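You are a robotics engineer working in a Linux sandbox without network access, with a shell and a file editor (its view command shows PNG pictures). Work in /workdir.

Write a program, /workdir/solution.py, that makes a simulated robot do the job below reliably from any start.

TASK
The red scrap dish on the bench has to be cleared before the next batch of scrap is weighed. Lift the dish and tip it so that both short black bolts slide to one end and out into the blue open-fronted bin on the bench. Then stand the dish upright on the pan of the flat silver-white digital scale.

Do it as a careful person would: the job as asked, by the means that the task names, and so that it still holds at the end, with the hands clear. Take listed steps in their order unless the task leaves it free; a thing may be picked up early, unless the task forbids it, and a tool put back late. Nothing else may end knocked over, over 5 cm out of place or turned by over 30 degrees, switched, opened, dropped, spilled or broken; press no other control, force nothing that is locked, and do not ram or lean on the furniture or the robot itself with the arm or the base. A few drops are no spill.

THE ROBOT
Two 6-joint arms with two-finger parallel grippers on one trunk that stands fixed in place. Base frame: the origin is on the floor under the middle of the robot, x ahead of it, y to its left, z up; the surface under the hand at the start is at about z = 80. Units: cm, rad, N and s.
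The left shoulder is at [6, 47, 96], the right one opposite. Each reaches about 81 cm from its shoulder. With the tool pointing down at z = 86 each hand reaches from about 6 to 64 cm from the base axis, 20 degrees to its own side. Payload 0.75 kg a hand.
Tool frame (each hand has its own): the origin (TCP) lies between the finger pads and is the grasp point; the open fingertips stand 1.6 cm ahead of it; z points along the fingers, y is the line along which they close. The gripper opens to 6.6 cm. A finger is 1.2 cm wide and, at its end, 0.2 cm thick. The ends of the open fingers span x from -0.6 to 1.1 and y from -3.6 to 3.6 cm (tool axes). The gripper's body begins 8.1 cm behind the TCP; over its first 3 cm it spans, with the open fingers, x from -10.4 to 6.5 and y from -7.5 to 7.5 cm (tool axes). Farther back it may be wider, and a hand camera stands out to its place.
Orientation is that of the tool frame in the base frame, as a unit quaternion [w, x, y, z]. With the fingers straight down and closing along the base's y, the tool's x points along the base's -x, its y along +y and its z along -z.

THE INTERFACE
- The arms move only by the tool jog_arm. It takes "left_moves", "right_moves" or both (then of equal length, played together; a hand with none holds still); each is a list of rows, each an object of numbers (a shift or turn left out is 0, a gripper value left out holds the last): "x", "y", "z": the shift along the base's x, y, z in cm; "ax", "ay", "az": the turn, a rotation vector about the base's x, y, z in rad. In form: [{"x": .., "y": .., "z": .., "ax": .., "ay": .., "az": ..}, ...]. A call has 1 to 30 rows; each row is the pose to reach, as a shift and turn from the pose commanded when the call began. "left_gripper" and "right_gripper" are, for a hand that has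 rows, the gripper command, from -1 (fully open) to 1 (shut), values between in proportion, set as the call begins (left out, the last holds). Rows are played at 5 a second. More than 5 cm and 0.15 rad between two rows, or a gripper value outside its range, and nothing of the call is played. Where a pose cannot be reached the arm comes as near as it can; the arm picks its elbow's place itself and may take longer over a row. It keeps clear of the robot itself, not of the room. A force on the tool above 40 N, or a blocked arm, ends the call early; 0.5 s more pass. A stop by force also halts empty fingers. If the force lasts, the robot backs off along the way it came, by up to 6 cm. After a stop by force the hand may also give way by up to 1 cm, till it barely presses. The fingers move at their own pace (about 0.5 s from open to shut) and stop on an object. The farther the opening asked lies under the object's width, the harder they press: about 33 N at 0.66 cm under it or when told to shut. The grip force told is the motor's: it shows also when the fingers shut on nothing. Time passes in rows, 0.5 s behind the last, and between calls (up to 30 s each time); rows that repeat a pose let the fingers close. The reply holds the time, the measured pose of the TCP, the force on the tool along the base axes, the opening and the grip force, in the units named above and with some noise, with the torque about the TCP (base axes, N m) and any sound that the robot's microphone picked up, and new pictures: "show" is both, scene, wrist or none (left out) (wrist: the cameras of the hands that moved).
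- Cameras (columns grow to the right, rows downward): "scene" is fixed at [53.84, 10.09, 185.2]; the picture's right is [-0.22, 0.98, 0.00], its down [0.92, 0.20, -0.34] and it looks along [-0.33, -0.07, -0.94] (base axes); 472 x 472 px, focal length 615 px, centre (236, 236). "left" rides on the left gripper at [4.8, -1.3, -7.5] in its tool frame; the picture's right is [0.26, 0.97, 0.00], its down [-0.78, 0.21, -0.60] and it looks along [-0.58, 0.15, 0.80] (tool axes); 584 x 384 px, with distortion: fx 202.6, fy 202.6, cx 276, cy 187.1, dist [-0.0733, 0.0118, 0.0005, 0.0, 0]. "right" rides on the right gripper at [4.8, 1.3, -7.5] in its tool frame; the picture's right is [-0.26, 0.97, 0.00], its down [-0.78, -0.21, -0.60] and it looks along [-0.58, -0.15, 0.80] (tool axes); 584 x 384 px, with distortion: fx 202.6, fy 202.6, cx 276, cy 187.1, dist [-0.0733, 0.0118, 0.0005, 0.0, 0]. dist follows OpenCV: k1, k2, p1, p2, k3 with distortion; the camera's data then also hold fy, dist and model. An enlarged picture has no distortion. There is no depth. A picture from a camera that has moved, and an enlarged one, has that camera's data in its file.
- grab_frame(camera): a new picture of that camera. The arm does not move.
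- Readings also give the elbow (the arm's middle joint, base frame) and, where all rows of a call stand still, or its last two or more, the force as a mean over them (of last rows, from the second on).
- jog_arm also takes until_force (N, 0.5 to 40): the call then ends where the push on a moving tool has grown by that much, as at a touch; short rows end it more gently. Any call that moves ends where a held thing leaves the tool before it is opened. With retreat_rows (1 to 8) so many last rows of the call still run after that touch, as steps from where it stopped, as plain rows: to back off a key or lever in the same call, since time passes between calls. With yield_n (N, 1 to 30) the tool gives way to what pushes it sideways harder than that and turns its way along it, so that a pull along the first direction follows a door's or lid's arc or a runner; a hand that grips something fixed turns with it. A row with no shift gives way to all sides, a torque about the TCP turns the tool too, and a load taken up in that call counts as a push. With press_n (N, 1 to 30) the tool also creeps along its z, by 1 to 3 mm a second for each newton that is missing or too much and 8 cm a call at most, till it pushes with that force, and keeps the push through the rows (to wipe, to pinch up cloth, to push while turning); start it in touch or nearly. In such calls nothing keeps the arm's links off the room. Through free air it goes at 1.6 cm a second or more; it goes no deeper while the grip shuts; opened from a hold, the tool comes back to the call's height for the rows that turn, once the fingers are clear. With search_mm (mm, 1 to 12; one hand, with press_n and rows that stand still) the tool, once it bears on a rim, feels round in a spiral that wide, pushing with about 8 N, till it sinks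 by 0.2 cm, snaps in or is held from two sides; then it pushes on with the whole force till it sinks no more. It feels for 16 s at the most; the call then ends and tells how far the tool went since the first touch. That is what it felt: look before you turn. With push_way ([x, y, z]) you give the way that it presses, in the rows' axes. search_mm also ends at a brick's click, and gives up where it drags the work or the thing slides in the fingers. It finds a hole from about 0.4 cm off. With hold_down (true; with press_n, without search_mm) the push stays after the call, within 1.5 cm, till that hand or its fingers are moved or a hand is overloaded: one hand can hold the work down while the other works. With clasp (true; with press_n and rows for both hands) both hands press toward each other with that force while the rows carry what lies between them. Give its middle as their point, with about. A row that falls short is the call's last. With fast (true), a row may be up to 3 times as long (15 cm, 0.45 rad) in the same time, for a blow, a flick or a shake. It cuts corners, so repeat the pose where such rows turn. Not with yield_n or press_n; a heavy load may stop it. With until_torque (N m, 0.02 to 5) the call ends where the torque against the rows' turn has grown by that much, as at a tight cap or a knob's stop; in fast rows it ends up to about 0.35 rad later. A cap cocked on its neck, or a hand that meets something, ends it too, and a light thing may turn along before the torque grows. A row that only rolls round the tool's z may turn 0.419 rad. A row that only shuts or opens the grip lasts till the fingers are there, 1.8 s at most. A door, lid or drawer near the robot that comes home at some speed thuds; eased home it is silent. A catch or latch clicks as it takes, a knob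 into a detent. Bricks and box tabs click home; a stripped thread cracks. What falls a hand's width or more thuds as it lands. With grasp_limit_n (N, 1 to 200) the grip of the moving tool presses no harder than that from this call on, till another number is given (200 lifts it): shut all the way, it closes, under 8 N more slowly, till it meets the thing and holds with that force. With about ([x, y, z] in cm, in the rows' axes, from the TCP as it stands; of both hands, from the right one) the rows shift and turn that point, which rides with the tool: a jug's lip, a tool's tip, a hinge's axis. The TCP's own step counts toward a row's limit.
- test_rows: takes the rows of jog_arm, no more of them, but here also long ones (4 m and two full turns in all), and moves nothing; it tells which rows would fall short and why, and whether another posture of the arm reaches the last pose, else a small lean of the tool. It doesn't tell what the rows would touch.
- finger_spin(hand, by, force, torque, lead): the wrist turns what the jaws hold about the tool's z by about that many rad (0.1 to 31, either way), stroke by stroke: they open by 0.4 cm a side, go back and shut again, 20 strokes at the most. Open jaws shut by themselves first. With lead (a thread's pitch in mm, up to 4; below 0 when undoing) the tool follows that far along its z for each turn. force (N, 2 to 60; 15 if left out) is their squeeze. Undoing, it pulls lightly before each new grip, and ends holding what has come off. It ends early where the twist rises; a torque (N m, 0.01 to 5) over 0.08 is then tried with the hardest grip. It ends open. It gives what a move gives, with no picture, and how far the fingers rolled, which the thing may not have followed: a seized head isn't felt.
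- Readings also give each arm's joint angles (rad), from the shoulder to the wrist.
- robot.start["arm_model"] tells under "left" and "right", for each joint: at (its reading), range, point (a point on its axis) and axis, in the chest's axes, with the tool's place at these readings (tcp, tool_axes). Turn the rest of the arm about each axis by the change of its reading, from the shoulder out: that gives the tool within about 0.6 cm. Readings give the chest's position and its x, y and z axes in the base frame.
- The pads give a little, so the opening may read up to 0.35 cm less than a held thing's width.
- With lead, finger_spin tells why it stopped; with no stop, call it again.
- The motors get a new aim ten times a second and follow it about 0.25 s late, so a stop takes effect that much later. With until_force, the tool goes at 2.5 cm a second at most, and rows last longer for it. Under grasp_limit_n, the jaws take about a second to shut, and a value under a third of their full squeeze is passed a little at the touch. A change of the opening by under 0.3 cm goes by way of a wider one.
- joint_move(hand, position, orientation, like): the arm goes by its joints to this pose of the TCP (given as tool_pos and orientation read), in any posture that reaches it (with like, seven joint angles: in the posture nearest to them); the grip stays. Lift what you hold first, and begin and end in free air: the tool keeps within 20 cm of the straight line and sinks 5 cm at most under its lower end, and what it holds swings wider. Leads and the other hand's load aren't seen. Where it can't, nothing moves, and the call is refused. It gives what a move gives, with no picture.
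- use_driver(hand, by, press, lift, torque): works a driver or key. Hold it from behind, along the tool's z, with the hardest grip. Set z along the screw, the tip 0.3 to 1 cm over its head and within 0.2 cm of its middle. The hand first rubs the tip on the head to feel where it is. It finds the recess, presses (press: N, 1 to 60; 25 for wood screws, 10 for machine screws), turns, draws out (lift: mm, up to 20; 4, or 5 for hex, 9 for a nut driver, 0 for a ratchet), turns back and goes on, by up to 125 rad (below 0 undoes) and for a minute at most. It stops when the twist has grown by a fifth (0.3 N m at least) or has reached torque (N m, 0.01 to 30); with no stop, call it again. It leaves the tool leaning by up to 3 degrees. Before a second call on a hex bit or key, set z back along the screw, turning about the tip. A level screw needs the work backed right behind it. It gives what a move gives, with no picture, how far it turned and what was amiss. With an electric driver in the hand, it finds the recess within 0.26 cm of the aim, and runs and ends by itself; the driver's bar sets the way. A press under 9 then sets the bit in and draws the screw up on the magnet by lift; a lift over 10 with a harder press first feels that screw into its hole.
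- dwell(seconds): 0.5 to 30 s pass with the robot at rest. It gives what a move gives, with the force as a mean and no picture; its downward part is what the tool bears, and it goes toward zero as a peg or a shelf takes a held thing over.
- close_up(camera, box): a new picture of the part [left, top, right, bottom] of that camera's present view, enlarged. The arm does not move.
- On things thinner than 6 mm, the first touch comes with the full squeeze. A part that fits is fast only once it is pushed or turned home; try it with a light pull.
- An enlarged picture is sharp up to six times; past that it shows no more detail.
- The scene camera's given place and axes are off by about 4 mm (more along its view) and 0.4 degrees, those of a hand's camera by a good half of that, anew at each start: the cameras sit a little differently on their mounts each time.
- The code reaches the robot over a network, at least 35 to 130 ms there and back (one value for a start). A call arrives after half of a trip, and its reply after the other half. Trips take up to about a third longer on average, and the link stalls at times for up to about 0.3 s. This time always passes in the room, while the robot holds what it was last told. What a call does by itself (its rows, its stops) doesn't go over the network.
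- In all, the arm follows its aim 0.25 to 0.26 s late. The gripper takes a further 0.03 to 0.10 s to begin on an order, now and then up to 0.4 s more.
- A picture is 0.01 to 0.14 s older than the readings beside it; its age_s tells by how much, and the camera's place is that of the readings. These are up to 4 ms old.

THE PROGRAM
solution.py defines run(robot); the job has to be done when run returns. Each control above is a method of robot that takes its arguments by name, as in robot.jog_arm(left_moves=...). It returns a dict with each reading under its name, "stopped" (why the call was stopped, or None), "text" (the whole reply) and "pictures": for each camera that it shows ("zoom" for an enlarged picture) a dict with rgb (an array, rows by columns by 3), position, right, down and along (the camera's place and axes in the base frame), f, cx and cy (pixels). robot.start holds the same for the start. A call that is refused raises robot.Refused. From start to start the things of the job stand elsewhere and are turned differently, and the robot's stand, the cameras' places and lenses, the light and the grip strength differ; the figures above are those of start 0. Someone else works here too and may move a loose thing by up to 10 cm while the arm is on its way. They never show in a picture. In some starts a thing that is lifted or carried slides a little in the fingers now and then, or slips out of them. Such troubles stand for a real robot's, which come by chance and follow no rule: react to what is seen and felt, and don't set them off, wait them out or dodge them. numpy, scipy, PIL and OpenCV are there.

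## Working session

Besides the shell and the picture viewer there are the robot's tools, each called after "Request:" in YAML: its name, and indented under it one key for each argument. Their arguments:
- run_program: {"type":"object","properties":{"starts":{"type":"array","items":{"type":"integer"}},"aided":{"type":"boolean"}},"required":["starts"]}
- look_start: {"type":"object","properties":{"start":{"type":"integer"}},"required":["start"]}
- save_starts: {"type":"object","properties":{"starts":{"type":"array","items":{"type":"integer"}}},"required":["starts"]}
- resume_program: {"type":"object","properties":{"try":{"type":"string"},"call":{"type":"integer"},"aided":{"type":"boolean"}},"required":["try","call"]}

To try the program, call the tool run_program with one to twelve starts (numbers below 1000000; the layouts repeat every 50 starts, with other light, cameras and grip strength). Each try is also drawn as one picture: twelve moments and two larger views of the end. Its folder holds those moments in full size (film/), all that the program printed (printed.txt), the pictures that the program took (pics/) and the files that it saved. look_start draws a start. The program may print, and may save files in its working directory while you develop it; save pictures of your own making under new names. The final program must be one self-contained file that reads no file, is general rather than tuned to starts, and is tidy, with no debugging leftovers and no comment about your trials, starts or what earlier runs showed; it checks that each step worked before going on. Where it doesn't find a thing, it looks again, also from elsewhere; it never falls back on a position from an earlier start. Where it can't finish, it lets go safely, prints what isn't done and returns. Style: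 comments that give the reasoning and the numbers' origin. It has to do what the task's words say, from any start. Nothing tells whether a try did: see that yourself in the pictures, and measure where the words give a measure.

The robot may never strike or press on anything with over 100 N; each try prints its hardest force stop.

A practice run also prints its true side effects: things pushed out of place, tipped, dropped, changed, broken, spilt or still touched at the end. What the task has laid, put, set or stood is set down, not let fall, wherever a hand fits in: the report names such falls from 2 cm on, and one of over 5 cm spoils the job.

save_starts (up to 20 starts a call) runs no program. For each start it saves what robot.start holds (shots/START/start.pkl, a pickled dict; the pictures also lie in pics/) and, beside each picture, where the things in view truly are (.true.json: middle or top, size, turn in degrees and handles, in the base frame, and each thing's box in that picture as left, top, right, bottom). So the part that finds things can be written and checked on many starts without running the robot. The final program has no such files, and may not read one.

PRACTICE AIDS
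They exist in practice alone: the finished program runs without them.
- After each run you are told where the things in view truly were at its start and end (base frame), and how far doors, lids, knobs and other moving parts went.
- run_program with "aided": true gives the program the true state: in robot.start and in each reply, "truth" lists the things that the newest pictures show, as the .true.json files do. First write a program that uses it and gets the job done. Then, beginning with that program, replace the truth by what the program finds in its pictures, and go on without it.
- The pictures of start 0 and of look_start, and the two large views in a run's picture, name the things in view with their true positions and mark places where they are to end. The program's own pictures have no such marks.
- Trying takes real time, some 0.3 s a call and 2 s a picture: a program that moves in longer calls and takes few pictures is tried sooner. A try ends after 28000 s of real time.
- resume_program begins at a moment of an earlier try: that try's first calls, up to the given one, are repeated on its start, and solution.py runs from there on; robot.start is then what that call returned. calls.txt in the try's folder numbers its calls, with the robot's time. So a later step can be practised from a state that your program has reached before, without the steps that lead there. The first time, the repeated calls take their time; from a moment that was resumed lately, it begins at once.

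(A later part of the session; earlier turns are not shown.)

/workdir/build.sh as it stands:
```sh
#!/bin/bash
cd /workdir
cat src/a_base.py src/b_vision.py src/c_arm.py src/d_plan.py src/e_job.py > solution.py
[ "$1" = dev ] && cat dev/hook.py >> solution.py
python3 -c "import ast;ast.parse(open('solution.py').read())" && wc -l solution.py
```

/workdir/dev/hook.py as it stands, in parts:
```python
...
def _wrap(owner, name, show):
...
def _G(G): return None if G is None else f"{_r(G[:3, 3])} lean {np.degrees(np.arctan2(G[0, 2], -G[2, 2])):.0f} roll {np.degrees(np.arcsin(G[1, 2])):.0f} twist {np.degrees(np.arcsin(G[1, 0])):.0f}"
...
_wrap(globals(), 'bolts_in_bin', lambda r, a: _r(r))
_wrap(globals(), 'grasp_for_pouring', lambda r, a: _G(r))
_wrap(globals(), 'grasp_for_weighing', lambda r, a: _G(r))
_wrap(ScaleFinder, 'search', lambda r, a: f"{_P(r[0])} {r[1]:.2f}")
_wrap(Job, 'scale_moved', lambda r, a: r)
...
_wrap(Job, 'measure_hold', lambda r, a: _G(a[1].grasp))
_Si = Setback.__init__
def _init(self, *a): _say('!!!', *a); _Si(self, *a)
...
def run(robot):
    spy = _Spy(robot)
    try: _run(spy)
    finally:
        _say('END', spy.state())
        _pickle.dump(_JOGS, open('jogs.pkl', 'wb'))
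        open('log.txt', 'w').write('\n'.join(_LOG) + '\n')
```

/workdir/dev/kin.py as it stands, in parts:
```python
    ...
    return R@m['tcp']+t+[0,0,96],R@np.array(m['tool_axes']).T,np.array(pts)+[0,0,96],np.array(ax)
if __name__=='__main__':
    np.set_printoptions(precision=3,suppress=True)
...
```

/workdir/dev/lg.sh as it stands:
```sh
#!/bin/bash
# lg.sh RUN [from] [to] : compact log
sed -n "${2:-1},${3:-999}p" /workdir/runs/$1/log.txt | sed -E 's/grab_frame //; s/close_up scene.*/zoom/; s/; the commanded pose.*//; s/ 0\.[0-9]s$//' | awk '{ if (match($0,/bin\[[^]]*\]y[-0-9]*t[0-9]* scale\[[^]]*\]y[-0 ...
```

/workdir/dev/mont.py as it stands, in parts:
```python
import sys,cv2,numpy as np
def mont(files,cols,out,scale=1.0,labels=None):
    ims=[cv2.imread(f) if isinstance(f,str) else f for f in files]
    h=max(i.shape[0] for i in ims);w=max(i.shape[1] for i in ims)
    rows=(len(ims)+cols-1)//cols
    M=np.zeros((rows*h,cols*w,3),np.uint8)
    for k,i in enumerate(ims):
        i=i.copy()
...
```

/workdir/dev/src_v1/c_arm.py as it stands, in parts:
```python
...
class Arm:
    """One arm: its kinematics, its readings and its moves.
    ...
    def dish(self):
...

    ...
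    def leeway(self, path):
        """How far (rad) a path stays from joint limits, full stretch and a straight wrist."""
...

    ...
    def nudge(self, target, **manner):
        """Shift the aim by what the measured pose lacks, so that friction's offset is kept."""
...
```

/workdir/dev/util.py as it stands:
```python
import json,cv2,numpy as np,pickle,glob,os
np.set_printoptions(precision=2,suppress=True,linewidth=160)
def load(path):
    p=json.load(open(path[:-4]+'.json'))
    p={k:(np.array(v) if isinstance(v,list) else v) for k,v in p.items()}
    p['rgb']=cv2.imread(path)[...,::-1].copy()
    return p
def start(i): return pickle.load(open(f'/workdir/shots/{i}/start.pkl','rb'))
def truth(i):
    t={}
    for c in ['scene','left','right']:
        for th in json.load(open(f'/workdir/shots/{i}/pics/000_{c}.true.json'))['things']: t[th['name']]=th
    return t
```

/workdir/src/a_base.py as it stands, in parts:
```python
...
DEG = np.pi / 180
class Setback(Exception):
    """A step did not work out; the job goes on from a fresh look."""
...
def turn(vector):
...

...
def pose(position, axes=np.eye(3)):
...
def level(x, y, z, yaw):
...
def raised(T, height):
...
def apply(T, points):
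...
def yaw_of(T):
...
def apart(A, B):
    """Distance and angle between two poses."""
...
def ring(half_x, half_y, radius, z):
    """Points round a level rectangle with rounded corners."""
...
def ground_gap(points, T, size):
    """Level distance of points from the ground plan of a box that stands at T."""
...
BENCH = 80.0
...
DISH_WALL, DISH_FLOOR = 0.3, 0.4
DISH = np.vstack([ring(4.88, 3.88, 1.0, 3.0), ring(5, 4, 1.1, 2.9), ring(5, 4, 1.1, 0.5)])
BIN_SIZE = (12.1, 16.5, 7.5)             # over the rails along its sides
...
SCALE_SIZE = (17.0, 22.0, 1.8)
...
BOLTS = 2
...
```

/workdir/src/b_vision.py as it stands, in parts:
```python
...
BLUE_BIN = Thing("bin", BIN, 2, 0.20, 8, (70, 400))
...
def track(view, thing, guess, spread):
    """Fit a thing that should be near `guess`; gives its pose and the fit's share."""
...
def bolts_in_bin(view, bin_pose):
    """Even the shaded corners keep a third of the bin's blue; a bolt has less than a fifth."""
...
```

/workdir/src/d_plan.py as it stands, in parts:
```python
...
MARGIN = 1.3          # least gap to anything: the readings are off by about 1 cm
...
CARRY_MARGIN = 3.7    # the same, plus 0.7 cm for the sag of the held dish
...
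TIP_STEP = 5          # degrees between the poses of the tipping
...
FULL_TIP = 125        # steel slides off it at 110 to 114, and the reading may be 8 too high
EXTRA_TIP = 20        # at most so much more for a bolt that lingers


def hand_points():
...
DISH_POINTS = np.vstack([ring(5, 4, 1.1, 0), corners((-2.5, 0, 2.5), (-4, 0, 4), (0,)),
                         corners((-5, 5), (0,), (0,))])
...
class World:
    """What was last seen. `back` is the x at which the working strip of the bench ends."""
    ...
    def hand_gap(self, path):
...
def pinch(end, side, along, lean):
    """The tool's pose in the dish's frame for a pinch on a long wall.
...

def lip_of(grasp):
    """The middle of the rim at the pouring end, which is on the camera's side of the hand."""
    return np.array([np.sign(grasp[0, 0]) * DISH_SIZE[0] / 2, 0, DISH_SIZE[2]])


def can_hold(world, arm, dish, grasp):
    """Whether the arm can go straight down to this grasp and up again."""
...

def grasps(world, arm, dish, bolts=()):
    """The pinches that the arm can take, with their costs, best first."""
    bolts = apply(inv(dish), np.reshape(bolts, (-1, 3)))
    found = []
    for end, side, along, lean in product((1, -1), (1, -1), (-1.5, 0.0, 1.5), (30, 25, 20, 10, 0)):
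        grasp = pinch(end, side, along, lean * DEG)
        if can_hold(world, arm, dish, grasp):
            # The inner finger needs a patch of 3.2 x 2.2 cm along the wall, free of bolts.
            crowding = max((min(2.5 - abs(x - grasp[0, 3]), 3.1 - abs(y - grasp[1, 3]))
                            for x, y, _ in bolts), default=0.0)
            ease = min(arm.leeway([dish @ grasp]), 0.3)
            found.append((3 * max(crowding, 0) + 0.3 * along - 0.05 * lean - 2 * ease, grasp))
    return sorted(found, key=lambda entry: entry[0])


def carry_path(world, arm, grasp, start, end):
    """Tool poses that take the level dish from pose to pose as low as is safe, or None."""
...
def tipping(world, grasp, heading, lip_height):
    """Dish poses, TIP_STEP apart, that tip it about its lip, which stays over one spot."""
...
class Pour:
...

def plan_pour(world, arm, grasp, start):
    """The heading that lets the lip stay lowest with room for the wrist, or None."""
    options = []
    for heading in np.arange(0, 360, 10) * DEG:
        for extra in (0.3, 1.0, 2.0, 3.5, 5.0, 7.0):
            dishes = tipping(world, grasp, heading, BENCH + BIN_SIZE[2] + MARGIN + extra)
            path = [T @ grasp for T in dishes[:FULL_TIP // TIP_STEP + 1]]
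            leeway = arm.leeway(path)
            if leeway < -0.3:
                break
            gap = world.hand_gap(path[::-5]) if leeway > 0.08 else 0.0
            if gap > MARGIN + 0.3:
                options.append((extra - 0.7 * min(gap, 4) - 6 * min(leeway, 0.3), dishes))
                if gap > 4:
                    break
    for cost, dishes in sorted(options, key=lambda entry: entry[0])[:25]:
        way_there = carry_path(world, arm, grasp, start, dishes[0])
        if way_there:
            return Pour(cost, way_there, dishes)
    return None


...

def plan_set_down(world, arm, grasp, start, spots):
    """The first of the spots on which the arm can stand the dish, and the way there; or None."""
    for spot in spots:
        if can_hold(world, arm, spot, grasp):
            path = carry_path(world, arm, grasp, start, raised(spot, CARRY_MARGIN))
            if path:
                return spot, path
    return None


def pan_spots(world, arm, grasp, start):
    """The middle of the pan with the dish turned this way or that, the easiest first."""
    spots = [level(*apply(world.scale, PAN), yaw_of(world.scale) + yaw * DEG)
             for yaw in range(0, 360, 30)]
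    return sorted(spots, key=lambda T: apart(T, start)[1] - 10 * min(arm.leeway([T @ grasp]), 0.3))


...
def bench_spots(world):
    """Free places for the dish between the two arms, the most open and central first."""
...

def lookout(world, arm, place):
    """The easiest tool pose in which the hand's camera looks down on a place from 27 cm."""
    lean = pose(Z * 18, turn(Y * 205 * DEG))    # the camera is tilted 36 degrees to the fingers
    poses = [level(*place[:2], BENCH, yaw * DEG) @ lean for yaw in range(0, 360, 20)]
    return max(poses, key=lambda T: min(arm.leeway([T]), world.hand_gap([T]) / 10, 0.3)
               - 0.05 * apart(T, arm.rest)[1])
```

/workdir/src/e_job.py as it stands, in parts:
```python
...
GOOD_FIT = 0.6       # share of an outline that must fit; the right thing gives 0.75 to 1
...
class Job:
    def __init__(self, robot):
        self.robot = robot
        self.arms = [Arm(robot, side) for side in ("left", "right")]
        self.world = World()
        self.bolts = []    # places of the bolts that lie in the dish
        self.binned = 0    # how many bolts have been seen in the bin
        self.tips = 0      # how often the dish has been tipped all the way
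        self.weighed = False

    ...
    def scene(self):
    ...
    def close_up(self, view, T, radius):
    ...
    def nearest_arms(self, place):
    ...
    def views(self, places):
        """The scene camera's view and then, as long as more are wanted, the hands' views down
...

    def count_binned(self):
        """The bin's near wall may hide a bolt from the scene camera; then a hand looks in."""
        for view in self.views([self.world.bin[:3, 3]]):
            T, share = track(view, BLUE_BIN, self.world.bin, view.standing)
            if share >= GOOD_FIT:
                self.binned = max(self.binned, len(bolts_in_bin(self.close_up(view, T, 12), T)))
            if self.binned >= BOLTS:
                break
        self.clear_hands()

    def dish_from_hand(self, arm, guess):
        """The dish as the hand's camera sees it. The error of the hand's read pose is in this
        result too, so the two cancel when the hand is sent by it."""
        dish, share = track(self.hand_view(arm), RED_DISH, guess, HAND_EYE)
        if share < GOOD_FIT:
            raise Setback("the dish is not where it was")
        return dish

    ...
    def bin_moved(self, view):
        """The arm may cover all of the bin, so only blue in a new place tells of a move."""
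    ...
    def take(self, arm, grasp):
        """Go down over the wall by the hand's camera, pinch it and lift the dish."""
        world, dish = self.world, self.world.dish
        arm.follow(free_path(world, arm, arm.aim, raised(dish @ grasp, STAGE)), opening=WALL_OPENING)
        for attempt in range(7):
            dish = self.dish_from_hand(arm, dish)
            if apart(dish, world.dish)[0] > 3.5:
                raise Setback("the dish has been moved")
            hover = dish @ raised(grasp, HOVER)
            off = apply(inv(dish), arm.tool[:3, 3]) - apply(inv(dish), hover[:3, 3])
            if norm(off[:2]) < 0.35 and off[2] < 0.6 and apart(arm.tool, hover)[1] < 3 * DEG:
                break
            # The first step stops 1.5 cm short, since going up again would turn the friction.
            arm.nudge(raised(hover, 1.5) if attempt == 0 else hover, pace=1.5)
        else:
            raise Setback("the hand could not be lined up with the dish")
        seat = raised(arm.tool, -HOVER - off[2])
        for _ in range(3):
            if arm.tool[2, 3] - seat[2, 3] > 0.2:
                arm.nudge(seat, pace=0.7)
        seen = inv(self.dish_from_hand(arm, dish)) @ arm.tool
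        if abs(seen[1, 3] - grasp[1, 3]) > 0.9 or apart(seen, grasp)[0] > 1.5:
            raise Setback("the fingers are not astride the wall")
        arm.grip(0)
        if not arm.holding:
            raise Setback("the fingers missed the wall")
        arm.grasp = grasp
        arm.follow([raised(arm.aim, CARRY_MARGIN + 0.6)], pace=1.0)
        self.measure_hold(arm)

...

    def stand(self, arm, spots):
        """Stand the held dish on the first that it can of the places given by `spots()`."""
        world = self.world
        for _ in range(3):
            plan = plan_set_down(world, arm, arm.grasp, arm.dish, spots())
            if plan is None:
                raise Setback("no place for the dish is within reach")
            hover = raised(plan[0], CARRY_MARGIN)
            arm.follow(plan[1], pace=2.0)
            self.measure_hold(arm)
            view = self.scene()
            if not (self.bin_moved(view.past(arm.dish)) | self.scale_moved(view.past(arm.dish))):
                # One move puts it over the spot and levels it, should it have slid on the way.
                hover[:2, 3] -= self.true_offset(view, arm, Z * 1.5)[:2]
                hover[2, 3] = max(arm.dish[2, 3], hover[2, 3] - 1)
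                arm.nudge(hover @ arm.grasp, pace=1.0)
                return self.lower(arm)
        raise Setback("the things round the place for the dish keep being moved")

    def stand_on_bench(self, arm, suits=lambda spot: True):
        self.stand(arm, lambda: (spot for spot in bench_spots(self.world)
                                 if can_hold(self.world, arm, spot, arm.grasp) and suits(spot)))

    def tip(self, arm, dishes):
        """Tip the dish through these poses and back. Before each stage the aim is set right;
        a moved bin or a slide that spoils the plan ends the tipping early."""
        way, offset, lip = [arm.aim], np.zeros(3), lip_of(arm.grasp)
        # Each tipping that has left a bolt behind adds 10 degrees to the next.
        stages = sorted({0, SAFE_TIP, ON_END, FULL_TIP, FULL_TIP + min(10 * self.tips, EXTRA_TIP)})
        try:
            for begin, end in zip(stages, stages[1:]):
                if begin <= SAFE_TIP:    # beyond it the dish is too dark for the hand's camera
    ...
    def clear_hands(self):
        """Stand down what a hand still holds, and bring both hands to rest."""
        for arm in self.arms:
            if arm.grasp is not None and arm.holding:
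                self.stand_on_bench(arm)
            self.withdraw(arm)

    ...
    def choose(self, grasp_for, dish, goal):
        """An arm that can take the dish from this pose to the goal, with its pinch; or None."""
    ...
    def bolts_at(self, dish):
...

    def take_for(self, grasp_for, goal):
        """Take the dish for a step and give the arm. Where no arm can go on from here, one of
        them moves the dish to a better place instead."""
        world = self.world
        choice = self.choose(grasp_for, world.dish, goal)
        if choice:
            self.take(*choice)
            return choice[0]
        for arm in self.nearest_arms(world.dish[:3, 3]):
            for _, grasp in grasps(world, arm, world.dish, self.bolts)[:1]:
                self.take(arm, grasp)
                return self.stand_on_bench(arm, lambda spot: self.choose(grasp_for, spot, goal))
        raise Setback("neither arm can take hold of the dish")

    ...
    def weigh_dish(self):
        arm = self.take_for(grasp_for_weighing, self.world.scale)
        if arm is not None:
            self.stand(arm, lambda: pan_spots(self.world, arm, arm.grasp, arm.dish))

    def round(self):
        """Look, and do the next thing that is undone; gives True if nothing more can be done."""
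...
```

```bash
cd /workdir && W=170 dev/lg.sh 013_start64 | grep -A12 "count_binned" | head -16; echo; W=170 dev/lg.sh 013_start53 | grep -B9 -A3 "not in the fingers"; echo; W=170 dev/lg.sh 013_start69 | grep -B12 "cannot be reached"
```

```text
> count_binned
 54 scene dish[40.0,3.0,81.5]y-91t0 
 = track bin [38.9,31.8,80.0]y146t0 1.00
 55 zoom
 = bolts_in_bin [[38.0,26.3,81.2]]
 56 l 10 t 74.9 [38.56,31.94,98.22] F [-14.1,5.1,-2.1] q [0.15,1.75,0.35] w 6.6 0.1  
 57 left dish[40.0,3.0,81.5]y-91t0 
 = track bin [38.9,31.4,79.4]y147t6 0.91
 58 close_up left dish[40.0,3.0,81.5]y-91t0 
 = bolts_in_bin [[34.2,25.5,80.6]]
 59 l 10 t 78.0 [17.25,23.78,111.91] F [5.4,-9.2,7.5] q [-0.0,1.76,1.12] w 6.6 0.1  
 = grasp_for_weighing [-1.5,3.8,2.6] lean 30 roll 0 twist 0
> take right
--
> count_binned
 95 scene dish[42.9,-16.7,83.3]y-90t0 

 9 l 2 t 16.7 [31.3,2.07,86.38] F [1.0,-3.7,6.8] q [0.35,0.77,2.41] w 2.38 0.1  
 10 left dish[35.0,0.0,81.5]y-90t0 
 = track dish [35.2,0.8,80.3]y95t4 1.00
 11 l 5 t 18.4 [31.39,2.08,83.02] F [0.7,-3.7,5.2] q [0.38,0.7,2.37] w 2.38 0.0  
 12 left dish[35.0,0.0,81.5]y-90t0 
 = track dish [35.5,0.9,80.3]y95t4 1.00
 13 l 5 t 20.4 [31.44,2.06,82.93] F [4.3,-4.7,7.8] q [0.38,0.69,2.37] w 0.19 32.8  
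 14 l 5 t 22.0 [30.91,2.76,84.61] F [-3.0,1.1,-10.5] q [0.35,0.79,2.42] w 0.48 0.0  
 15 left dish[34.5,0.8,81.5]y-92t0  b[[34.5,2.3,81.7],[34.4,-0.7,81.7]]
!!! the dish is not in the fingers
> round
 16 l 5 t 23.8 [31.04,2.74,84.87] F [-1.4,1.0,-8.7] q [0.35,0.8,2.42] w 2.4 0.0  
 17 l 6 t 25.7 [31.28,2.51,92.59] F [-0.2,1.1,-10.1] q [0.29,1.0,2.51] w 2.4 0.0  

 = track dish [34.7,-0.2,80.2]y86t3 1.00
 11 l 5 t 19.4 [30.77,-0.02,82.62] F [4.5,-3.6,6.3] q [0.5,0.54,2.1] w 2.38 0.0  
 12 left dish[35.0,0.0,81.5]y-90t0 
 = track dish [34.4,-0.4,80.3]y86t3 1.00
 13 l 5 t 21.5 [30.76,-0.06,82.55] F [5.7,-5.0,7.2] q [0.5,0.54,2.1] w 0.19 32.4  
 14 l 5 t 23.2 [30.26,0.69,84.23] F [-2.0,2.6,-9.4] q [0.42,0.63,2.19] w 0.19 31.7  
 15 left dish[34.6,0.7,83.1]y-90t2  b[[34.6,2.2,83.3],[34.6,-0.8,83.2]]
 = track dish [34.2,0.4,81.9]y87t5 1.00
 = measure_hold [0.3,3.8,2.5] lean -30 roll 1 twist 0
 16 scene dish[34.6,0.7,83.1]y-90t2 
 = track bin [43.0,15.7,80.0]y2t0 1.00
 = bin_moved False
!!! the bin cannot be reached with this hold
```

```bash
cd /workdir && cat > dev/t19.py <<'E'
import sys,time;sys.path.insert(0,'dev')
from util import *
exec(''.join(open(f'src/{n}.py').read() for n in ('a_base','b_vision','c_arm','d_plan')))
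class Rb: pass
rb=Rb();rb.start=start(0);L=Arm(rb,'left')
bins=[(42.9,15.7,3),(38.8,23.1,173),(38.8,20,61),(46,24,166),(47,19,-115),(37,16,77),(35,17,33),(42,18,-70),(39,24,171),(34,22,-45),(48,15,-130),(48,15,50),(29,34,60),(29,34,-130)]
for b in bins:
    w=World(None,level(*b[:2],80,b[2]*DEG),level(36,-22,80,-90*DEG),47 if b[0]<44 else 52)
    o=f"{b}".ljust(18)
    for along,lean in ((-1.5,40),(-1.5,30),(0,30),(-1.5,20),(-2.5,30)):
        best=None
        for side in (1,-1):
            G=pinch(1,side,along,lean*DEG)
            for heading in np.arange(0,360,10)*DEG:
                for extra in (0.3,1,2,3.5,5,7):
                    d=tipping(w,G,heading,88.8+extra); path=[T@G for T in d[:26]]; lw=L.leeway(path)
                    if lw<-.3: break
                    gap=w.hand_gap(path[::-5]) if lw>.12 else 0
                    if gap>2.0:
                        c=extra-.7*min(gap,4)-6*min(lw,.3)
                        if best is None or c<best[0]: best=(c,extra+8.8,gap,lw,np.degrees(heading),side)
                        break
        o+=' | '+('none' if best is None else "%.1f g%.1f l%.2f h%.0f s%d"%best[1:]).ljust(26)
    print(o,flush=True)
E
python3 dev/t19.py
```

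```text
(42.9, 15.7, 3)    | 9.1 g3.6 l0.31 h70 s1      | 9.1 g2.6 l0.22 h80 s1      | 12.3 g2.4 l0.38 h70 s1     | 12.3 g2.4 l0.27 h80 s1     | 9.1 g3.3 l0.17 h80 s1     
(38.8, 23.1, 173)  | 9.1 g2.2 l0.21 h240 s-1    | 12.3 g3.1 l0.40 h70 s1     | 12.3 g2.0 l0.36 h220 s-1   | 12.3 g2.1 l0.22 h220 s-1   | 10.8 g2.5 l0.42 h80 s1    
(38.8, 20, 61)     | 9.1 g4.6 l0.32 h50 s1      | 9.1 g2.4 l0.43 h70 s1      | 9.1 g2.2 l0.35 h60 s1      | 12.3 g2.5 l0.29 h80 s-1    | 9.1 g3.0 l0.42 h70 s1     
(46, 24, 166)      | 9.1 g2.8 l0.28 h240 s-1    | 10.8 g2.1 l0.18 h240 s-1   | 13.8 g3.4 l0.32 h230 s-1   | 13.8 g2.9 l0.35 h80 s1     | 9.1 g2.0 l0.18 h240 s-1   
(47, 19, -115)     | 9.1 g4.0 l0.18 h70 s1      | 9.1 g2.7 l0.15 h240 s-1    | 12.3 g3.1 l0.28 h60 s1     | 13.8 g2.3 l0.23 h70 s1     | 9.1 g3.3 l0.14 h240 s-1   
(37, 16, 77)       | 9.1 g4.1 l0.40 h50 s1      | 9.1 g3.3 l0.42 h70 s1      | 9.1 g2.5 l0.39 h70 s1      | 10.8 g2.1 l0.36 h70 s1     | 9.1 g4.0 l0.44 h70 s1     
(35, 17, 33)       | 9.1 g4.1 l0.41 h60 s-1     | 9.1 g2.9 l0.38 h210 s-1    | 9.8 g2.5 l0.28 h220 s-1    | 10.8 g2.1 l0.14 h220 s-1   | 9.1 g4.0 l0.25 h220 s-1   
(42, 18, -70)      | 9.1 g3.1 l0.36 h70 s1      | 9.1 g2.7 l0.27 h80 s1      | 9.1 g2.3 l0.19 h90 s1      | 12.3 g2.5 l0.31 h80 s1     | 9.1 g3.3 l0.22 h80 s1     
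(39, 24, 171)      | 9.1 g2.0 l0.36 h230 s-1    | 12.3 g3.1 l0.39 h70 s1     | 13.8 g3.4 l0.40 h70 s1     | 12.3 g2.0 l0.23 h220 s-1   | 10.8 g2.5 l0.38 h70 s1    
(34, 22, -45)      | 9.1 g3.9 l0.42 h60 s-1     | 9.8 g2.1 l0.41 h70 s-1     | 12.3 g2.6 l0.32 h60 s-1    | 12.3 g2.1 l0.36 h80 s-1    | 9.1 g2.2 l0.42 h80 s-1    
(48, 15, -130)     | none                       | none                       | 12.3 g2.2 l0.17 h60 s1     | none                       | none                      
(48, 15, 50)       | 9.1 g3.6 l0.32 h60 s1      | 10.8 g2.8 l0.32 h60 s1     | 9.1 g2.4 l0.27 h230 s-1    | 12.3 g2.7 l0.17 h230 s-1   | 9.1 g2.1 l0.31 h60 s1     
(29, 34, 60)       | 9.1 g4.4 l0.38 h220 s1     | 9.1 g3.3 l0.29 h70 s-1     | 9.1 g2.5 l0.31 h70 s-1     | 9.1 g2.0 l0.18 h70 s-1     | 9.1 g4.0 l0.28 h230 s1    
(29, 34, -130)     | 9.1 g4.5 l0.43 h220 s1     | 9.1 g3.2 l0.30 h230 s1     | 9.1 g2.4 l0.33 h230 s1     | 9.8 g2.0 l0.24 h220 s1     | 9.1 g4.0 l0.36 h220 s1    
```

```bash
cd /workdir && ls runs/013_start65/pics | grep png | head -24 | tr '\n' ' '; fs=""; for r in 65 67 69 56; do fs="$fs $(python3 - <<E
import glob,json,numpy as np,cv2
fs=sorted(glob.glob('runs/013_start$r/pics/*_zoom.png'))
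n=4 if $r==69 else 1
print(' '.join(fs[(3 if $r==69 else 1):][:3]))
E
)"; done; echo $fs; python3 dev/mont.py dev/m.png 3 0.7 $fs
```

```text
000_left.png 000_right.png 000_scene.png 003_scene.png 004_zoom.png 007_left.png 009_left.png 011_left.png 013_left.png 017_left.png 018_scene.png 020_left.png 021_scene.png 022_zoom.png 024_scene.png 025_left.png 026_scene.png 027_zoom.png 029_scene.png 030_scene.png 031_zoom.png 033_scene.png 037_left.png 039_left.png runs/013_start65/pics/022_zoom.png runs/013_start65/pics/027_zoom.png runs/013_start65/pics/031_zoom.png runs/013_start67/pics/022_zoom.png runs/013_start67/pics/027_zoom.png runs/013_start67/pics/031_zoom.png runs/013_start69/pics/066_zoom.png runs/013_start69/pics/071_zoom.png runs/013_start69/pics/075_zoom.png runs/013_start56/pics/023_zoom.png runs/013_start56/pics/028_zoom.png runs/013_start56/pics/032_zoom.png
```

View /workdir/dev/m.png

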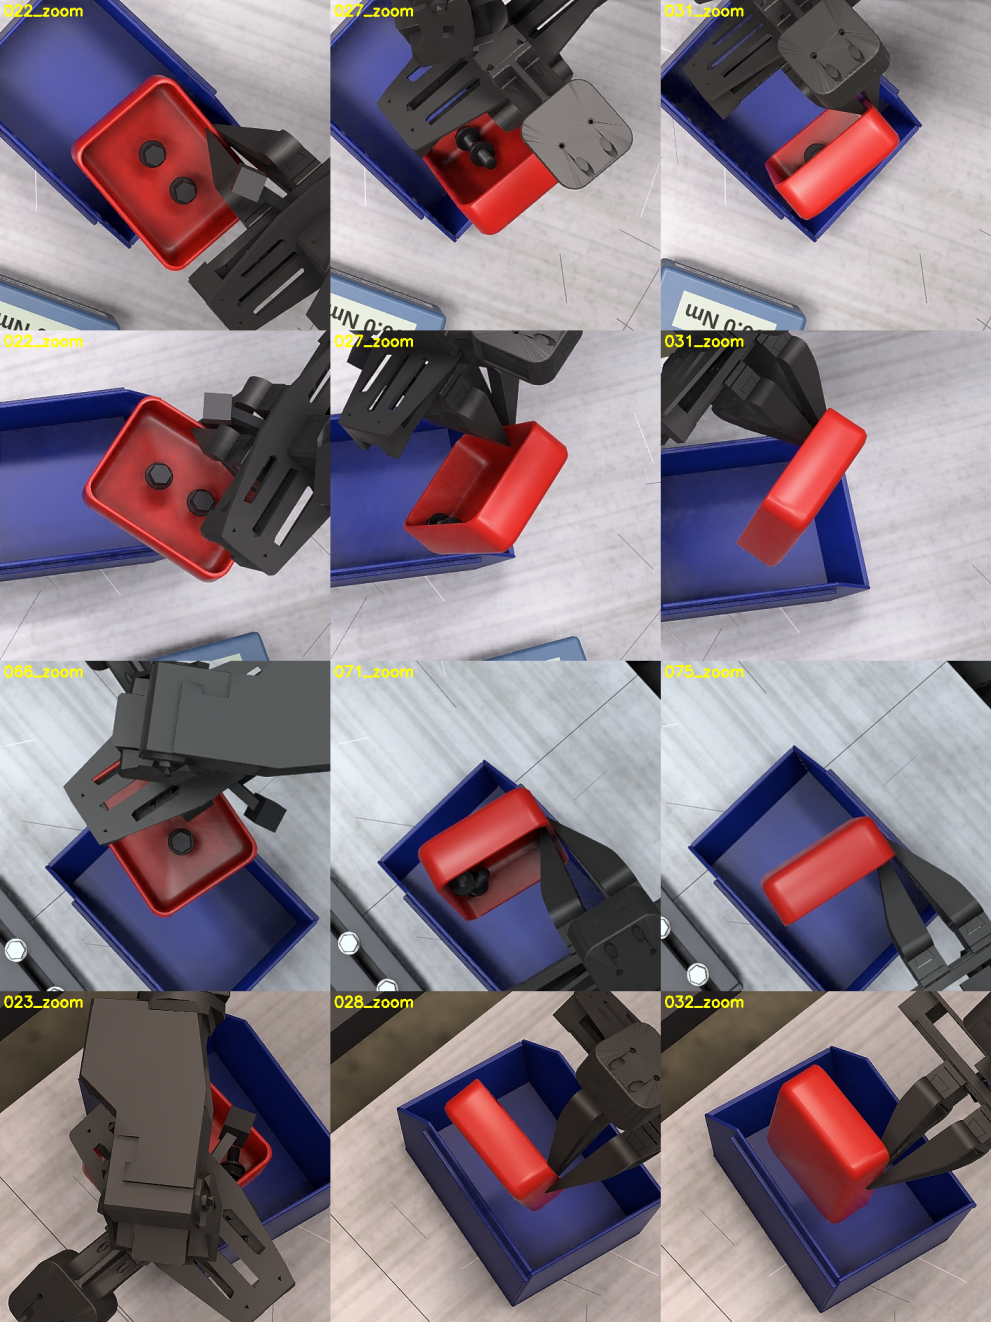

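```bash
cd /workdir && ls runs/013_start64/pics | grep zoom.png | tr '\n' ' '; python3 dev/mont.py dev/m.png 3 0.9 $(ls runs/013_start64/pics/*zoom.png | tail -2) $(ls runs/013_start64/pics/*left.png | tail -1)
```

```text
004_zoom.png 022_zoom.png 027_zoom.png 031_zoom.png 041_zoom.png 062_zoom.png 064_zoom.png 067_zoom.png 086_zoom.png 109_zoom.png 111_zoom.png 114_zoom.png 
```

View /workdir/dev/m.png

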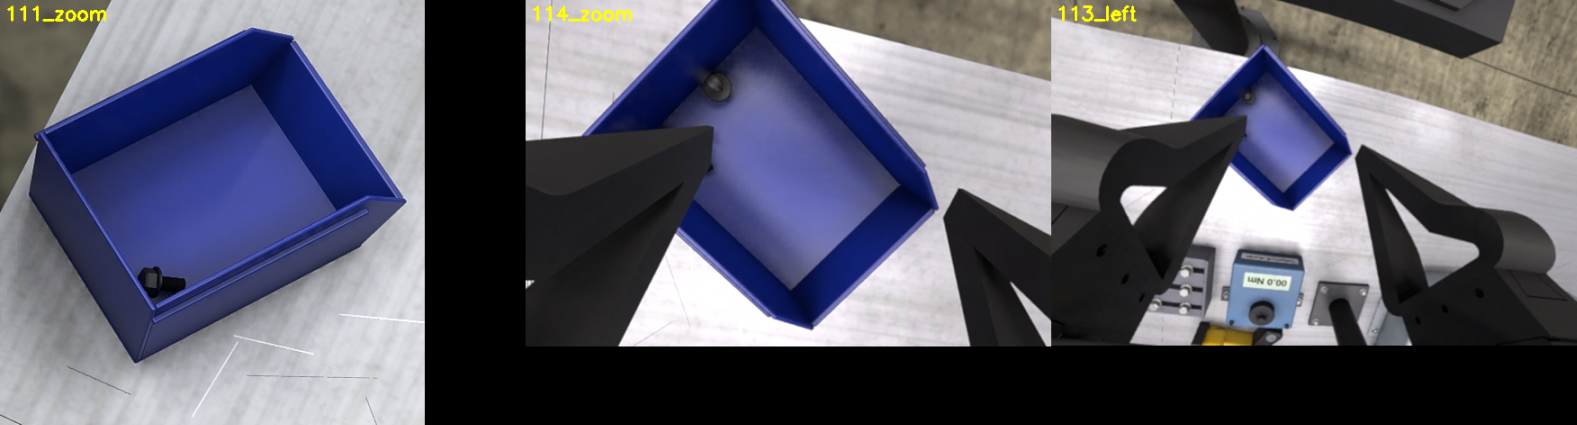

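```bash
cd /workdir && python3 - <<'E'
p='/workdir/src/a_base.py'; s=open(p).read()
s=s.replace('''DISH = np.vstack([ring(4.88, 3.88, 1.0, 3.0), ring(5, 4, 1.1, 2.9), ring(5, 4, 1.1, 0.5)])''',
'''DISH = np.vstack([ring(5 - inset, 4 - inset, 1.1 - inset, z)    # rim and foot are rounded
                  for inset, z in ((0.12, 3.0), (0, 2.9), (0, 0.5), (0.15, 0.15), (0.5, 0))])''')
open(p,'w').write(s)

p='/workdir/src/d_plan.py'; s=open(p).read()
old=s[s.index("def grasps(world"):s.index("        grasp = pinch(end, side, along")]
new='''def grasps(world, arm, dish, bolts=(), leans=(30, 20, 10, 0)):
    """The pinches that the arm can take, with their costs, best first."""
    bolts = apply(inv(dish), np.reshape(bolts, (-1, 3)))
    found = []
    for end, side, along, lean in product((1, -1), (1, -1), (-1.5, 0.0, 1.5), leans):
'''
s=s.replace(old,new)
old=s[s.index("def plan_pour(world"):s.index("def plan_set_down")]
new='''def plan_pour(world, arm, grasp, start, rises=LIP_RISES, spare=0):
    """The heading that lets the lip stay lowest with room for the wrist, or None.

    `spare` (0 or 1) asks for enough room that a pinch a little off its plan will do too.
    """
    options = []
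    for heading in np.arange(0, 360, 10) * DEG:
        for rise in rises:
            dishes = tipping(world, grasp, heading, BENCH + BIN_SIZE[2] + MARGIN + rise)
            path = [T @ grasp for T in dishes[:FULL_TIP // TIP_STEP + 1]]
            leeway = arm.leeway(path)
            if leeway < -0.3:
                break
            gap = world.hand_gap(path[::-5]) if leeway > 0.06 + 0.07 * spare else 0.0
            if gap > MARGIN + 0.3 + 0.4 * spare:
                options.append((rise - 0.7 * min(gap, 4) - 6 * min(leeway, 0.3), dishes))
                if gap > 4:
                    break
    for cost, dishes in sorted(options, key=lambda entry: entry[0])[:25]:
        way_there = carry_path(world, arm, grasp, start, dishes[0])
        if way_there:
            return Pour(cost, way_there, dishes)
    return None


def grasp_for_pouring(world, arm, dish, bolts, leans=(40, 30, 20, 10, 0), rises=LIP_RISES):
    """The pinch that suits both the bolts' places and the pour, or None."""
    tried, options = [], []
    for cost, grasp in grasps(world, arm, dish, bolts, leans):
        # The two best for each wall and end are enough to choose from.
        kind = (grasp[0, 0] > 0, grasp[1, 3] > 0)
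        if tried.count(kind) < 2:
            tried.append(kind)
            pour = plan_pour(world, arm, grasp, dish, rises, spare=1)
            if pour:
                options.append((cost + pour.cost, grasp))
    return min(options, key=lambda entry: entry[0])[1] if options else None


def grasp_for_low_pouring(world, arm, dish, bolts):
    """The same for a fall of 10 cm at most, from which no bolt bounces over the bin's front."""
    return grasp_for_pouring(world, arm, dish, bolts, (40, 30), LIP_RISES[:2])


'''
s=s.replace(old,new)
s=s.replace('''EXTRA_TIP = 20        # at most so much more for a bolt that lingers
''','''EXTRA_TIP = 20        # at most so much more for a bolt that lingers
LIP_RISES = (0.3, 1.0, 2.0, 3.5, 5.0, 7.0)    # over the least height, to keep the hand off the bin
''')
old=s[s.index("def lookout("):]
new='''def lookout(world, arm, place):
    """The easiest tool pose in which the hand's camera looks down on a place from 29 cm."""
    # Leaning by 10 degrees puts the place between the fingertips and the picture's top.
    lean = pose((3.4, 0, 21), turn(Y * 190 * DEG))
    poses = [level(*place[:2], BENCH, yaw * DEG) @ lean for yaw in range(0, 360, 20)]
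    return max(poses, key=lambda T: min(arm.leeway([T]), world.hand_gap([T]) / 10, 0.3)
               - 0.05 * apart(T, arm.rest)[1])
'''
s=s.replace(old,new)
open(p,'w').write(s)

p='/workdir/src/e_job.py'; s=open(p).read()
old=s[s.index("    def count_binned(self"):s.index("    def dish_from_hand")]
new='''    def count_binned(self):
        """The bin's near wall may hide a bolt from the scene camera; then a hand looks in."""
        places = []    # in the bin's frame
        for view in self.views([self.world.bin[:3, 3]]):
            T, share = track(view, BLUE_BIN, self.world.bin, view.standing)
            if share >= GOOD_FIT:
                seen = [apply(inv(T), place) for place in bolts_in_bin(self.close_up(view, T, 12), T)]
                places = seen + [old for old in places if all(norm(old - new) > 3 for new in seen)]
            if len(places) >= BOLTS:
                break
        self.binned = len(places)
        self.clear_hands()

'''
s=s.replace(old,new)
old=s[s.index("    def take_for(self"):s.index("        for _ in range(3):\n            self.bin_moved(self.scene()")]
new='''    def take_for(self, goal, *ways):
        """Take the dish for a step in the first of these ways that is open, and give the arm.
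        Where a way is only open from another place, the dish is moved there instead."""
        world = self.world
        for grasp_for in ways:
            choice = self.choose(grasp_for, world.dish, goal)
            if choice:
                self.take(*choice)
                return choice[0]

            def suits(spot):
                return self.choose(grasp_for, spot, goal)

            for arm in self.nearest_arms(world.dish[:3, 3]):
                for _, grasp in grasps(world, arm, world.dish, self.bolts)[:2]:
                    if plan_set_down(world, arm, grasp, world.dish, bench_spots(world), suits):
                        self.take(arm, grasp)
                        self.shifts += 1
                        return self.stand(arm, bench_spots, suits)
        raise Setback("neither arm can go on with the dish from where it stands")

    def empty_dish(self):
        world = self.world
        ways = [grasp_for_low_pouring] * (self.shifts < 2) + [grasp_for_pouring]
        arm = self.take_for(world.bin, *ways)
        if arm is None:
            return
'''
s=s.replace(old,new)
s=s.replace('''                return self.stand_on_bench(
                    arm, lambda spot: self.choose(grasp_for_weighing, spot, world.scale))''','''                return self.stand(arm, bench_spots,
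                                  lambda spot: self.choose(grasp_for_weighing, spot, world.scale))''')
s=s.replace('''        arm = self.take_for(grasp_for_weighing, self.world.scale)
        if arm is not None:
            self.stand(arm, lambda: pan_spots(self.world, arm, arm.grasp, arm.dish))''','''        arm = self.take_for(self.world.scale, grasp_for_weighing)
        if arm is not None:
            self.stand(arm, lambda world: pan_spots(world, arm, arm.grasp, arm.dish))''')
old=s[s.index("    def stand_on_bench"):s.index("    def tip(self")]
s=s.replace(old,"")
s=s.replace("self.stand_on_bench(arm)","self.stand(arm, bench_spots)")
s=s.replace('''    def stand(self, arm, spots):
        """Stand the held dish on the first that it can of the places given by `spots()`."""''','''    def stand(self, arm, spots, suits=None):
        """Stand the held dish on the first of the places in `spots(world)` that will do."""''')
s=s.replace("arm.dish, spots())","arm.dish, spots(world), suits)")
s=s.replace('''        self.tips = 0 ''','''        self.shifts = 0    # how often the dish has been moved to get a better hold
        self.tips = 0 ''')
open(p,'w').write(s)

p='/workdir/src/d_plan.py'; s=open(p).read()
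old=s[s.index("def plan_set_down"):s.index("def pan_spots")]
new='''def plan_set_down(world, arm, grasp, start, spots, suits=None):
    """The first spot that suits and on which the arm can stand the dish, and the way; or None."""
    for spot in spots:
        if can_hold(world, arm, spot, grasp):
            path = carry_path(world, arm, grasp, start, raised(spot, CARRY_MARGIN))
            if path and (suits is None or suits(spot)):
                return spot, path
    return None


'''
s=s.replace(old,new)
open(p,'w').write(s)

p='/workdir/dev/hook.py'; s=open(p).read()
s=s.replace("_wrap(globals(), 'grasp_for_pouring', lambda r, a: _G(r))\n_wrap(globals(), 'grasp_for_weighing', lambda r, a: _G(r))\n","_wrap(Job, 'take', lambda r, a: _G(a[2]))\n")
s=s.replace("_Si = Setback","""_OFF = []
_to = Job.true_offset
def _to2(self, view, arm, point, *a):
    cu = self.robot._robot.close_up; got = []
    real = self.close_up
    def spy(*x):
        v = real(*x); got.append(v); return v
    self.close_up = spy
    try: r = _to(self, view, arm, point, *a)
    finally: del self.close_up
    v = got[0]
    _OFF.append(dict(rgb=v.rgb.astype(np.float16), T=v.T, K=v.K, parts=v.robot_parts, dish=arm.dish, point=point, bin=self.world.bin, scale=self.world.scale, truth=dict(self.robot.last)))
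    return r
Job.true_offset = _to2
_Si = Setback""")
s=s.replace("        _pickle.dump(_JOGS","        _pickle.dump(_OFF, open('off.pkl', 'wb'))\n        _pickle.dump(_JOGS")
open(p,'w').write(s)
E
cat > dev/mc.py <<'E'
"""offline coverage of the planner: python3 dev/mc.py seed n"""
import sys,time;sys.path.insert(0,'dev')
from util import *
exec(''.join(open(f'src/{n}.py').read() for n in ('a_base','b_vision','c_arm','d_plan','e_job')))
class Rb: pass
def G_(G): return f"al{G[0,3]*np.sign(G[0,0]):.1f} l{np.degrees(np.arccos(-G[2,2])):.0f}"
class J(Job):
    def take(s,arm,grasp):
        arm.grasp=grasp; s.cur=raised(s.world.dish,2); s.o+=f" take {arm.side[0]} {G_(grasp)}"
    def stand(s,arm,spots,suits=None):
        p=plan_set_down(s.world,arm,arm.grasp,s.cur,spots(s.world),suits)
        if p is None: raise Setback('NO SPOT')
        b=s.bolts_at(p[0]); s.world.dish=p[0]@level(*s.rng.normal(0,.4,2),0,s.rng.normal(0,.04)); s.bolts=list(b); s.o+=f" stand {p[0][:2,3]} {np.degrees(yaw_of(p[0])):.0f}"
def one(seed):
    rng=np.random.default_rng(seed)
    rb=Rb();rb.start=start(seed%20);j=J(rb);j.rng=rng
    dx,dy=rng.choice([35,40]),rng.choice([-5,0,5])
    scale=level(dx+1,dy-22,80,-90*DEG)
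    while True:
        B=level(rng.uniform(max(29,dx-6),dx+8),rng.uniform(15,35),80,rng.uniform(-np.pi,np.pi))
        d=level(dx,dy,80,90*DEG)
        if ground_gap(apply(d,DISH_POINTS),B,BIN_SIZE).min()>2.5: break
    w=j.world=World(d,B,scale,dx+12)
    def moved(d):
        while True:
            a=rng.uniform(0,7); m=level(*(d[:2,3]+rng.uniform(4,10)*np.array([np.cos(a),np.sin(a)])),80,yaw_of(d)+rng.uniform(-.5,.5))
            p=apply(m,DISH_POINTS)
            if min(ground_gap(p,B,BIN_SIZE).min(),ground_gap(p,scale,SCALE_SIZE).min())>0.7 and p[:,0].min()>dx-11.5: return m
    if rng.random()<.4: w.dish=d=moved(d)
    j.bolts=list(apply(d,[[1.5,0,1.6],[-1.5,0,1.6]]))
    t0=time.time(); j.o=f"{seed} bin {B[:2,3].round()} {np.degrees(yaw_of(B)):.0f} dish {d[:2,3].round()}"
    try:
        for k in range(4):
            arm=j.take_for(B,*([grasp_for_low_pouring]*(j.shifts<2)+[grasp_for_pouring]))
            if arm: break
        G=arm.grasp=pose(rng.normal(0,.2,3))@arm.grasp@pose(0,turn(rng.normal(0,.03,3)))
        p=plan_pour(w,arm,G,j.cur)
        if p is None: raise Setback('NO POUR')
        j.o+=f" LIP {apply(p.tipping[25],lip_of(G))[2]-80:.1f}"; j.cur=p.tipping[0]; j.bolts=[]
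        j.stand(arm,bench_spots,lambda spot:j.choose(grasp_for_weighing,spot,scale))
        if rng.random()<.7: w.dish=moved(w.dish); j.o+=f" moved {w.dish[:2,3].round()}"
        for k in range(4):
            arm=j.take_for(scale,grasp_for_weighing)
            if arm: break
        else: raise Setback('LOOP')
    except Setback as e: j.o+=f" !!! {e}"
    return (j.o+f" t {time.time()-t0:.0f}").replace('. ',' ').replace('.]',']').replace('  ',' ')
if __name__=='__main__':
    from multiprocessing import Pool
    with Pool(os.cpu_count()) as P:
        for o in P.imap(one,range(int(sys.argv[1]),int(sys.argv[1])+int(sys.argv[2]))): print(o,flush=True)
E
./build.sh dev; OMP_NUM_THREADS=1 OPENBLAS_NUM_THREADS=1 timeout 560 python3 dev/mc.py 0 40
```

```text
1369 solution.py
0 bin [45 33] 38 dish [40 0] take l al-1.5 l40 LIP 9.1 stand [40 0] 90 moved [37 5] take r al-1.5 l30 t 1
1 bin [42 18] 162 dish [32 -3] take r al-1.5 l30 stand [33 0] 90 take l al-1.5 l40 LIP 9.1 stand [33 0] 90 take r al-1.5 l30 t 3
2 bin [38 31] -147 dish [40 -5] take l al-1.5 l40 LIP 9.1 stand [40 0] 90 moved [ 37 -10] take r al-1.5 l30 t 1
3 bin [37 31] 30 dish [42 -9] take l al-1.5 l40 LIP 9.1 stand [40 0] 90 moved [45 3] take r al-1.5 l30 t 1
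4 bin [41 35] -151 dish [40 5] take l al0.0 l40 LIP 9.1 stand [40 4] 90 take r al-1.5 l30 t 1
5 bin [45 25] -77 dish [34 8] take l al-1.5 l30 LIP 9.1 stand [36 6] 90 moved [37 2] take r al-1.5 l30 t 1
6 bin [34 22] -45 dish [35 0] take l al-1.5 l20 stand [37 0] 90 take r al-1.5 l30 stand [37 0] 90 take l al0.0 l30 LIP 9.1 stand [37 0] 90 moved [40 4] take r al-1.5 l30 t 8
7 bin [47 31] -99 dish [44 -1] take l al-1.5 l40 LIP 9.1 stand [40 0] 90 take r al-1.5 l30 t 1
8 bin [48 21] 104 dish [40 -5] take l al-1.5 l30 LIP 9.1 stand [40 0] 120 take r al-1.5 l30 t 1
9 bin [33 27] 100 dish [35 5] take l al0.0 l30 LIP 9.1 stand [35 4] 90 take r al-1.5 l30 t 1
10 bin [37 32] -126 dish [40 5] take l al0.0 l30 LIP 9.1 stand [40 4] 90 take r al-1.5 l30 t 1
11 bin [36 27] -170 dish [39 -4] take l al-1.5 l40 LIP 9.1 stand [31 -2] 90 moved [37 -6] take r al-1.5 l30 t 1
12 bin [47 19] -115 dish [40 3] take l al-1.5 l20 stand [36 -2] -90 take l al-1.5 l40 LIP 9.1 stand [36 0] -90 moved [45 3] take r al-1.5 l30 t 2
13 bin [46 31] -86 dish [47 8] take l al-1.5 l30 LIP 9.1 stand [40 4] -90 moved [46 -0] take r al-1.5 l30 t 1
14 bin [34 29] 130 dish [35 5] take l al1.5 l40 LIP 9.1 stand [35 4] 90 moved [30 2] take r al-1.5 l30 t 1
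15 bin [39 24] 171 dish [40 5] take l al-1.5 l10 stand [38 4] 60 take l al-1.5 l40 LIP 9.1 stand [38 2] 60 take l al-1.5 l30 stand [40 4] -120 take r al-1.5 l30 t 12
16 bin [37 29] -124 dish [40 0] take l al0.0 l40 LIP 9.1 stand [40 0] 90 moved [43 4] take r al-1.5 l30 t 1
17 bin [36 26] -47 dish [34 8] take l al-1.5 l30 LIP 9.1 stand [42 4] -90 moved [47 4] take r al-1.5 l30 t 1
18 bin [44 21] -150 dish [40 0] take l al0.0 l30 LIP 9.1 stand [36 0] 90 take r al-1.5 l30 t 1
19 bin [47 20] -158 dish [35 8] take l al-1.5 l20 stand [36 -2] 90 take l al-1.5 l40 LIP 9.1 stand [36 0] 90 moved [40 -6] take r al-1.5 l30 t 3
20 bin [40 17] 8 dish [40 -5] take r al-1.5 l30 stand [40 -4] 30 take l al0.0 l40 LIP 9.1 stand [40 -4] 30 moved [37 -1] take r al-1.5 l30 t 16
21 bin [37 29] -148 dish [35 5] take l al0.0 l30 LIP 9.1 stand [35 4] 90 take r al-1.5 l30 t 1
22 bin [40 35] 127 dish [40 0] take l al-1.5 l40 LIP 9.1 stand [40 0] 90 moved [41 5] take r al-1.5 l30 t 1
23 bin [38 32] -107 dish [37 -2] take l al-1.5 l40 LIP 9.1 stand [35 4] 90 moved [44 1] take r al-1.5 l30 t 1
24 bin [35 26] 2 dish [35 -5] take l al-1.5 l40 LIP 9.1 stand [35 -2] 90 moved [40 0] take r al-1.5 l30 t 1
25 bin [34 19] -48 dish [42 5] take l al-1.5 l10 stand [42 0] 90 take l al1.5 l40 LIP 9.1 stand [42 0] 90 moved [47 6] take r al-1.5 l30 t 2
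26 bin [37 16] 77 dish [40 0] take l al-1.5 l10 stand [38 -2] 60 take l al-1.5 l40 LIP 9.1 stand [42 -2] 180 take r al-1.5 l30 t 6
27 bin [42 31] -176 dish [31 14] take l al-1.5 l40 LIP 9.1 stand [35 4] 90 moved [39 4] take r al-1.5 l30 t 1
28 bin [46 30] -168 dish [48 0] take l al-1.5 l40 LIP 9.1 stand [40 4] 90 moved [48 9] take l al-1.5 l10 stand [40 4] 90 take r al-1.5 l30 t 2
29 bin [41 25] -85 dish [46 -4] take l al-1.5 l40 LIP 9.1 stand [40 -2] 90 moved [50 -0] take l al-1.5 l30 stand [40 0] 90 take r al-1.5 l30 t 2
30 bin [35 17] 33 dish [35 -5] take r al-1.5 l30 stand [31 -6] 90 take l al-1.5 l30 LIP 9.1 stand [33 -6] 120 take r al-1.5 l30 t 5
31 bin [35 28] -10 dish [40 5] take l al-1.5 l30 LIP 9.1 stand [40 4] 90 moved [45 8] take r al-1.5 l30 t 1
32 bin [42 23] -64 dish [40 -5] take l al-1.5 l40 LIP 9.1 stand [38 0] 60 moved [43 2] take r al-1.5 l30 t 1
33 bin [42 33] -88 dish [40 0] take l al-1.5 l40 LIP 9.1 stand [40 0] 90 moved [34 -4] take r al-1.5 l30 t 1
34 bin [41 20] 54 dish [35 -5] take l al-1.5 l40 LIP 9.1 stand [33 -2] 90 take r al-1.5 l30 t 1
35 bin [35 34] 161 dish [42 0] take l al-1.5 l40 LIP 9.1 stand [35 0] 90 moved [32 -4] take r al-1.5 l30 t 1
36 bin [35 33] -35 dish [35 -5] take l al-1.5 l40 LIP 9.1 stand [35 0] 90 moved [33 5] take r al-1.5 l30 t 1
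37 bin [33 24] 173 dish [36 -0] take l al0.0 l40 LIP 9.1 stand [33 4] 60 take r al-1.5 l30 t 1
38 bin [32 29] 48 dish [35 0] take l al-1.5 l40 LIP 9.1 stand [35 0] 90 moved [29 -3] take r al-1.5 l30 t 1
39 bin [42 18] -70 dish [40 0] take r al-1.5 l30 stand [40 0] 30 take l al0.0 l40 LIP 9.1 stand [42 0] 30 take r al-1.5 l30 t 10
```

```bash
cd /workdir && python3 - <<'E'
p='/workdir/src/d_plan.py'; s=open(p).read()
s=s.replace('''        grasp = pinch(end, side, along, lean * DEG)
''','''        if lean > 30:
            along = max(along, -0.8)    # else the inner finger's back would meet the end wall
        grasp = pinch(end, side, along, lean * DEG)
''')
s=s.replace("+ 0.3 * along - 0.05 * lean - 2 * ease, grasp))","+ 0.3 * along + 0.05 * abs(lean - 30) - 2 * ease,\n                          grasp))")
s=s.replace('''def lip_of(grasp):''','''def eased(grasp):
    """The grasp to stand the dish down with. If it has swung so far in the fingers that the
    hand's back would touch the bench, it goes down aslant and swings back as it lands."""
    return grasp @ pose(0, turn(Y * min(42 * DEG - np.arcsin(grasp[2, 0]), 0)))


def lip_of(grasp):''')
s=s.replace("        if can_hold(world, arm, spot, grasp):\n            path = carry_path","        if can_hold(world, arm, spot, eased(grasp)):\n            path = carry_path")
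open(p,'w').write(s)
p='/workdir/src/e_job.py'; s=open(p).read()
s=s.replace("arm.nudge(hover @ arm.grasp, pace=1.0)","arm.nudge(hover @ eased(arm.grasp), pace=1.0)")
open(p,'w').write(s)
E
./build.sh dev
```

```text
1378 solution.py
```

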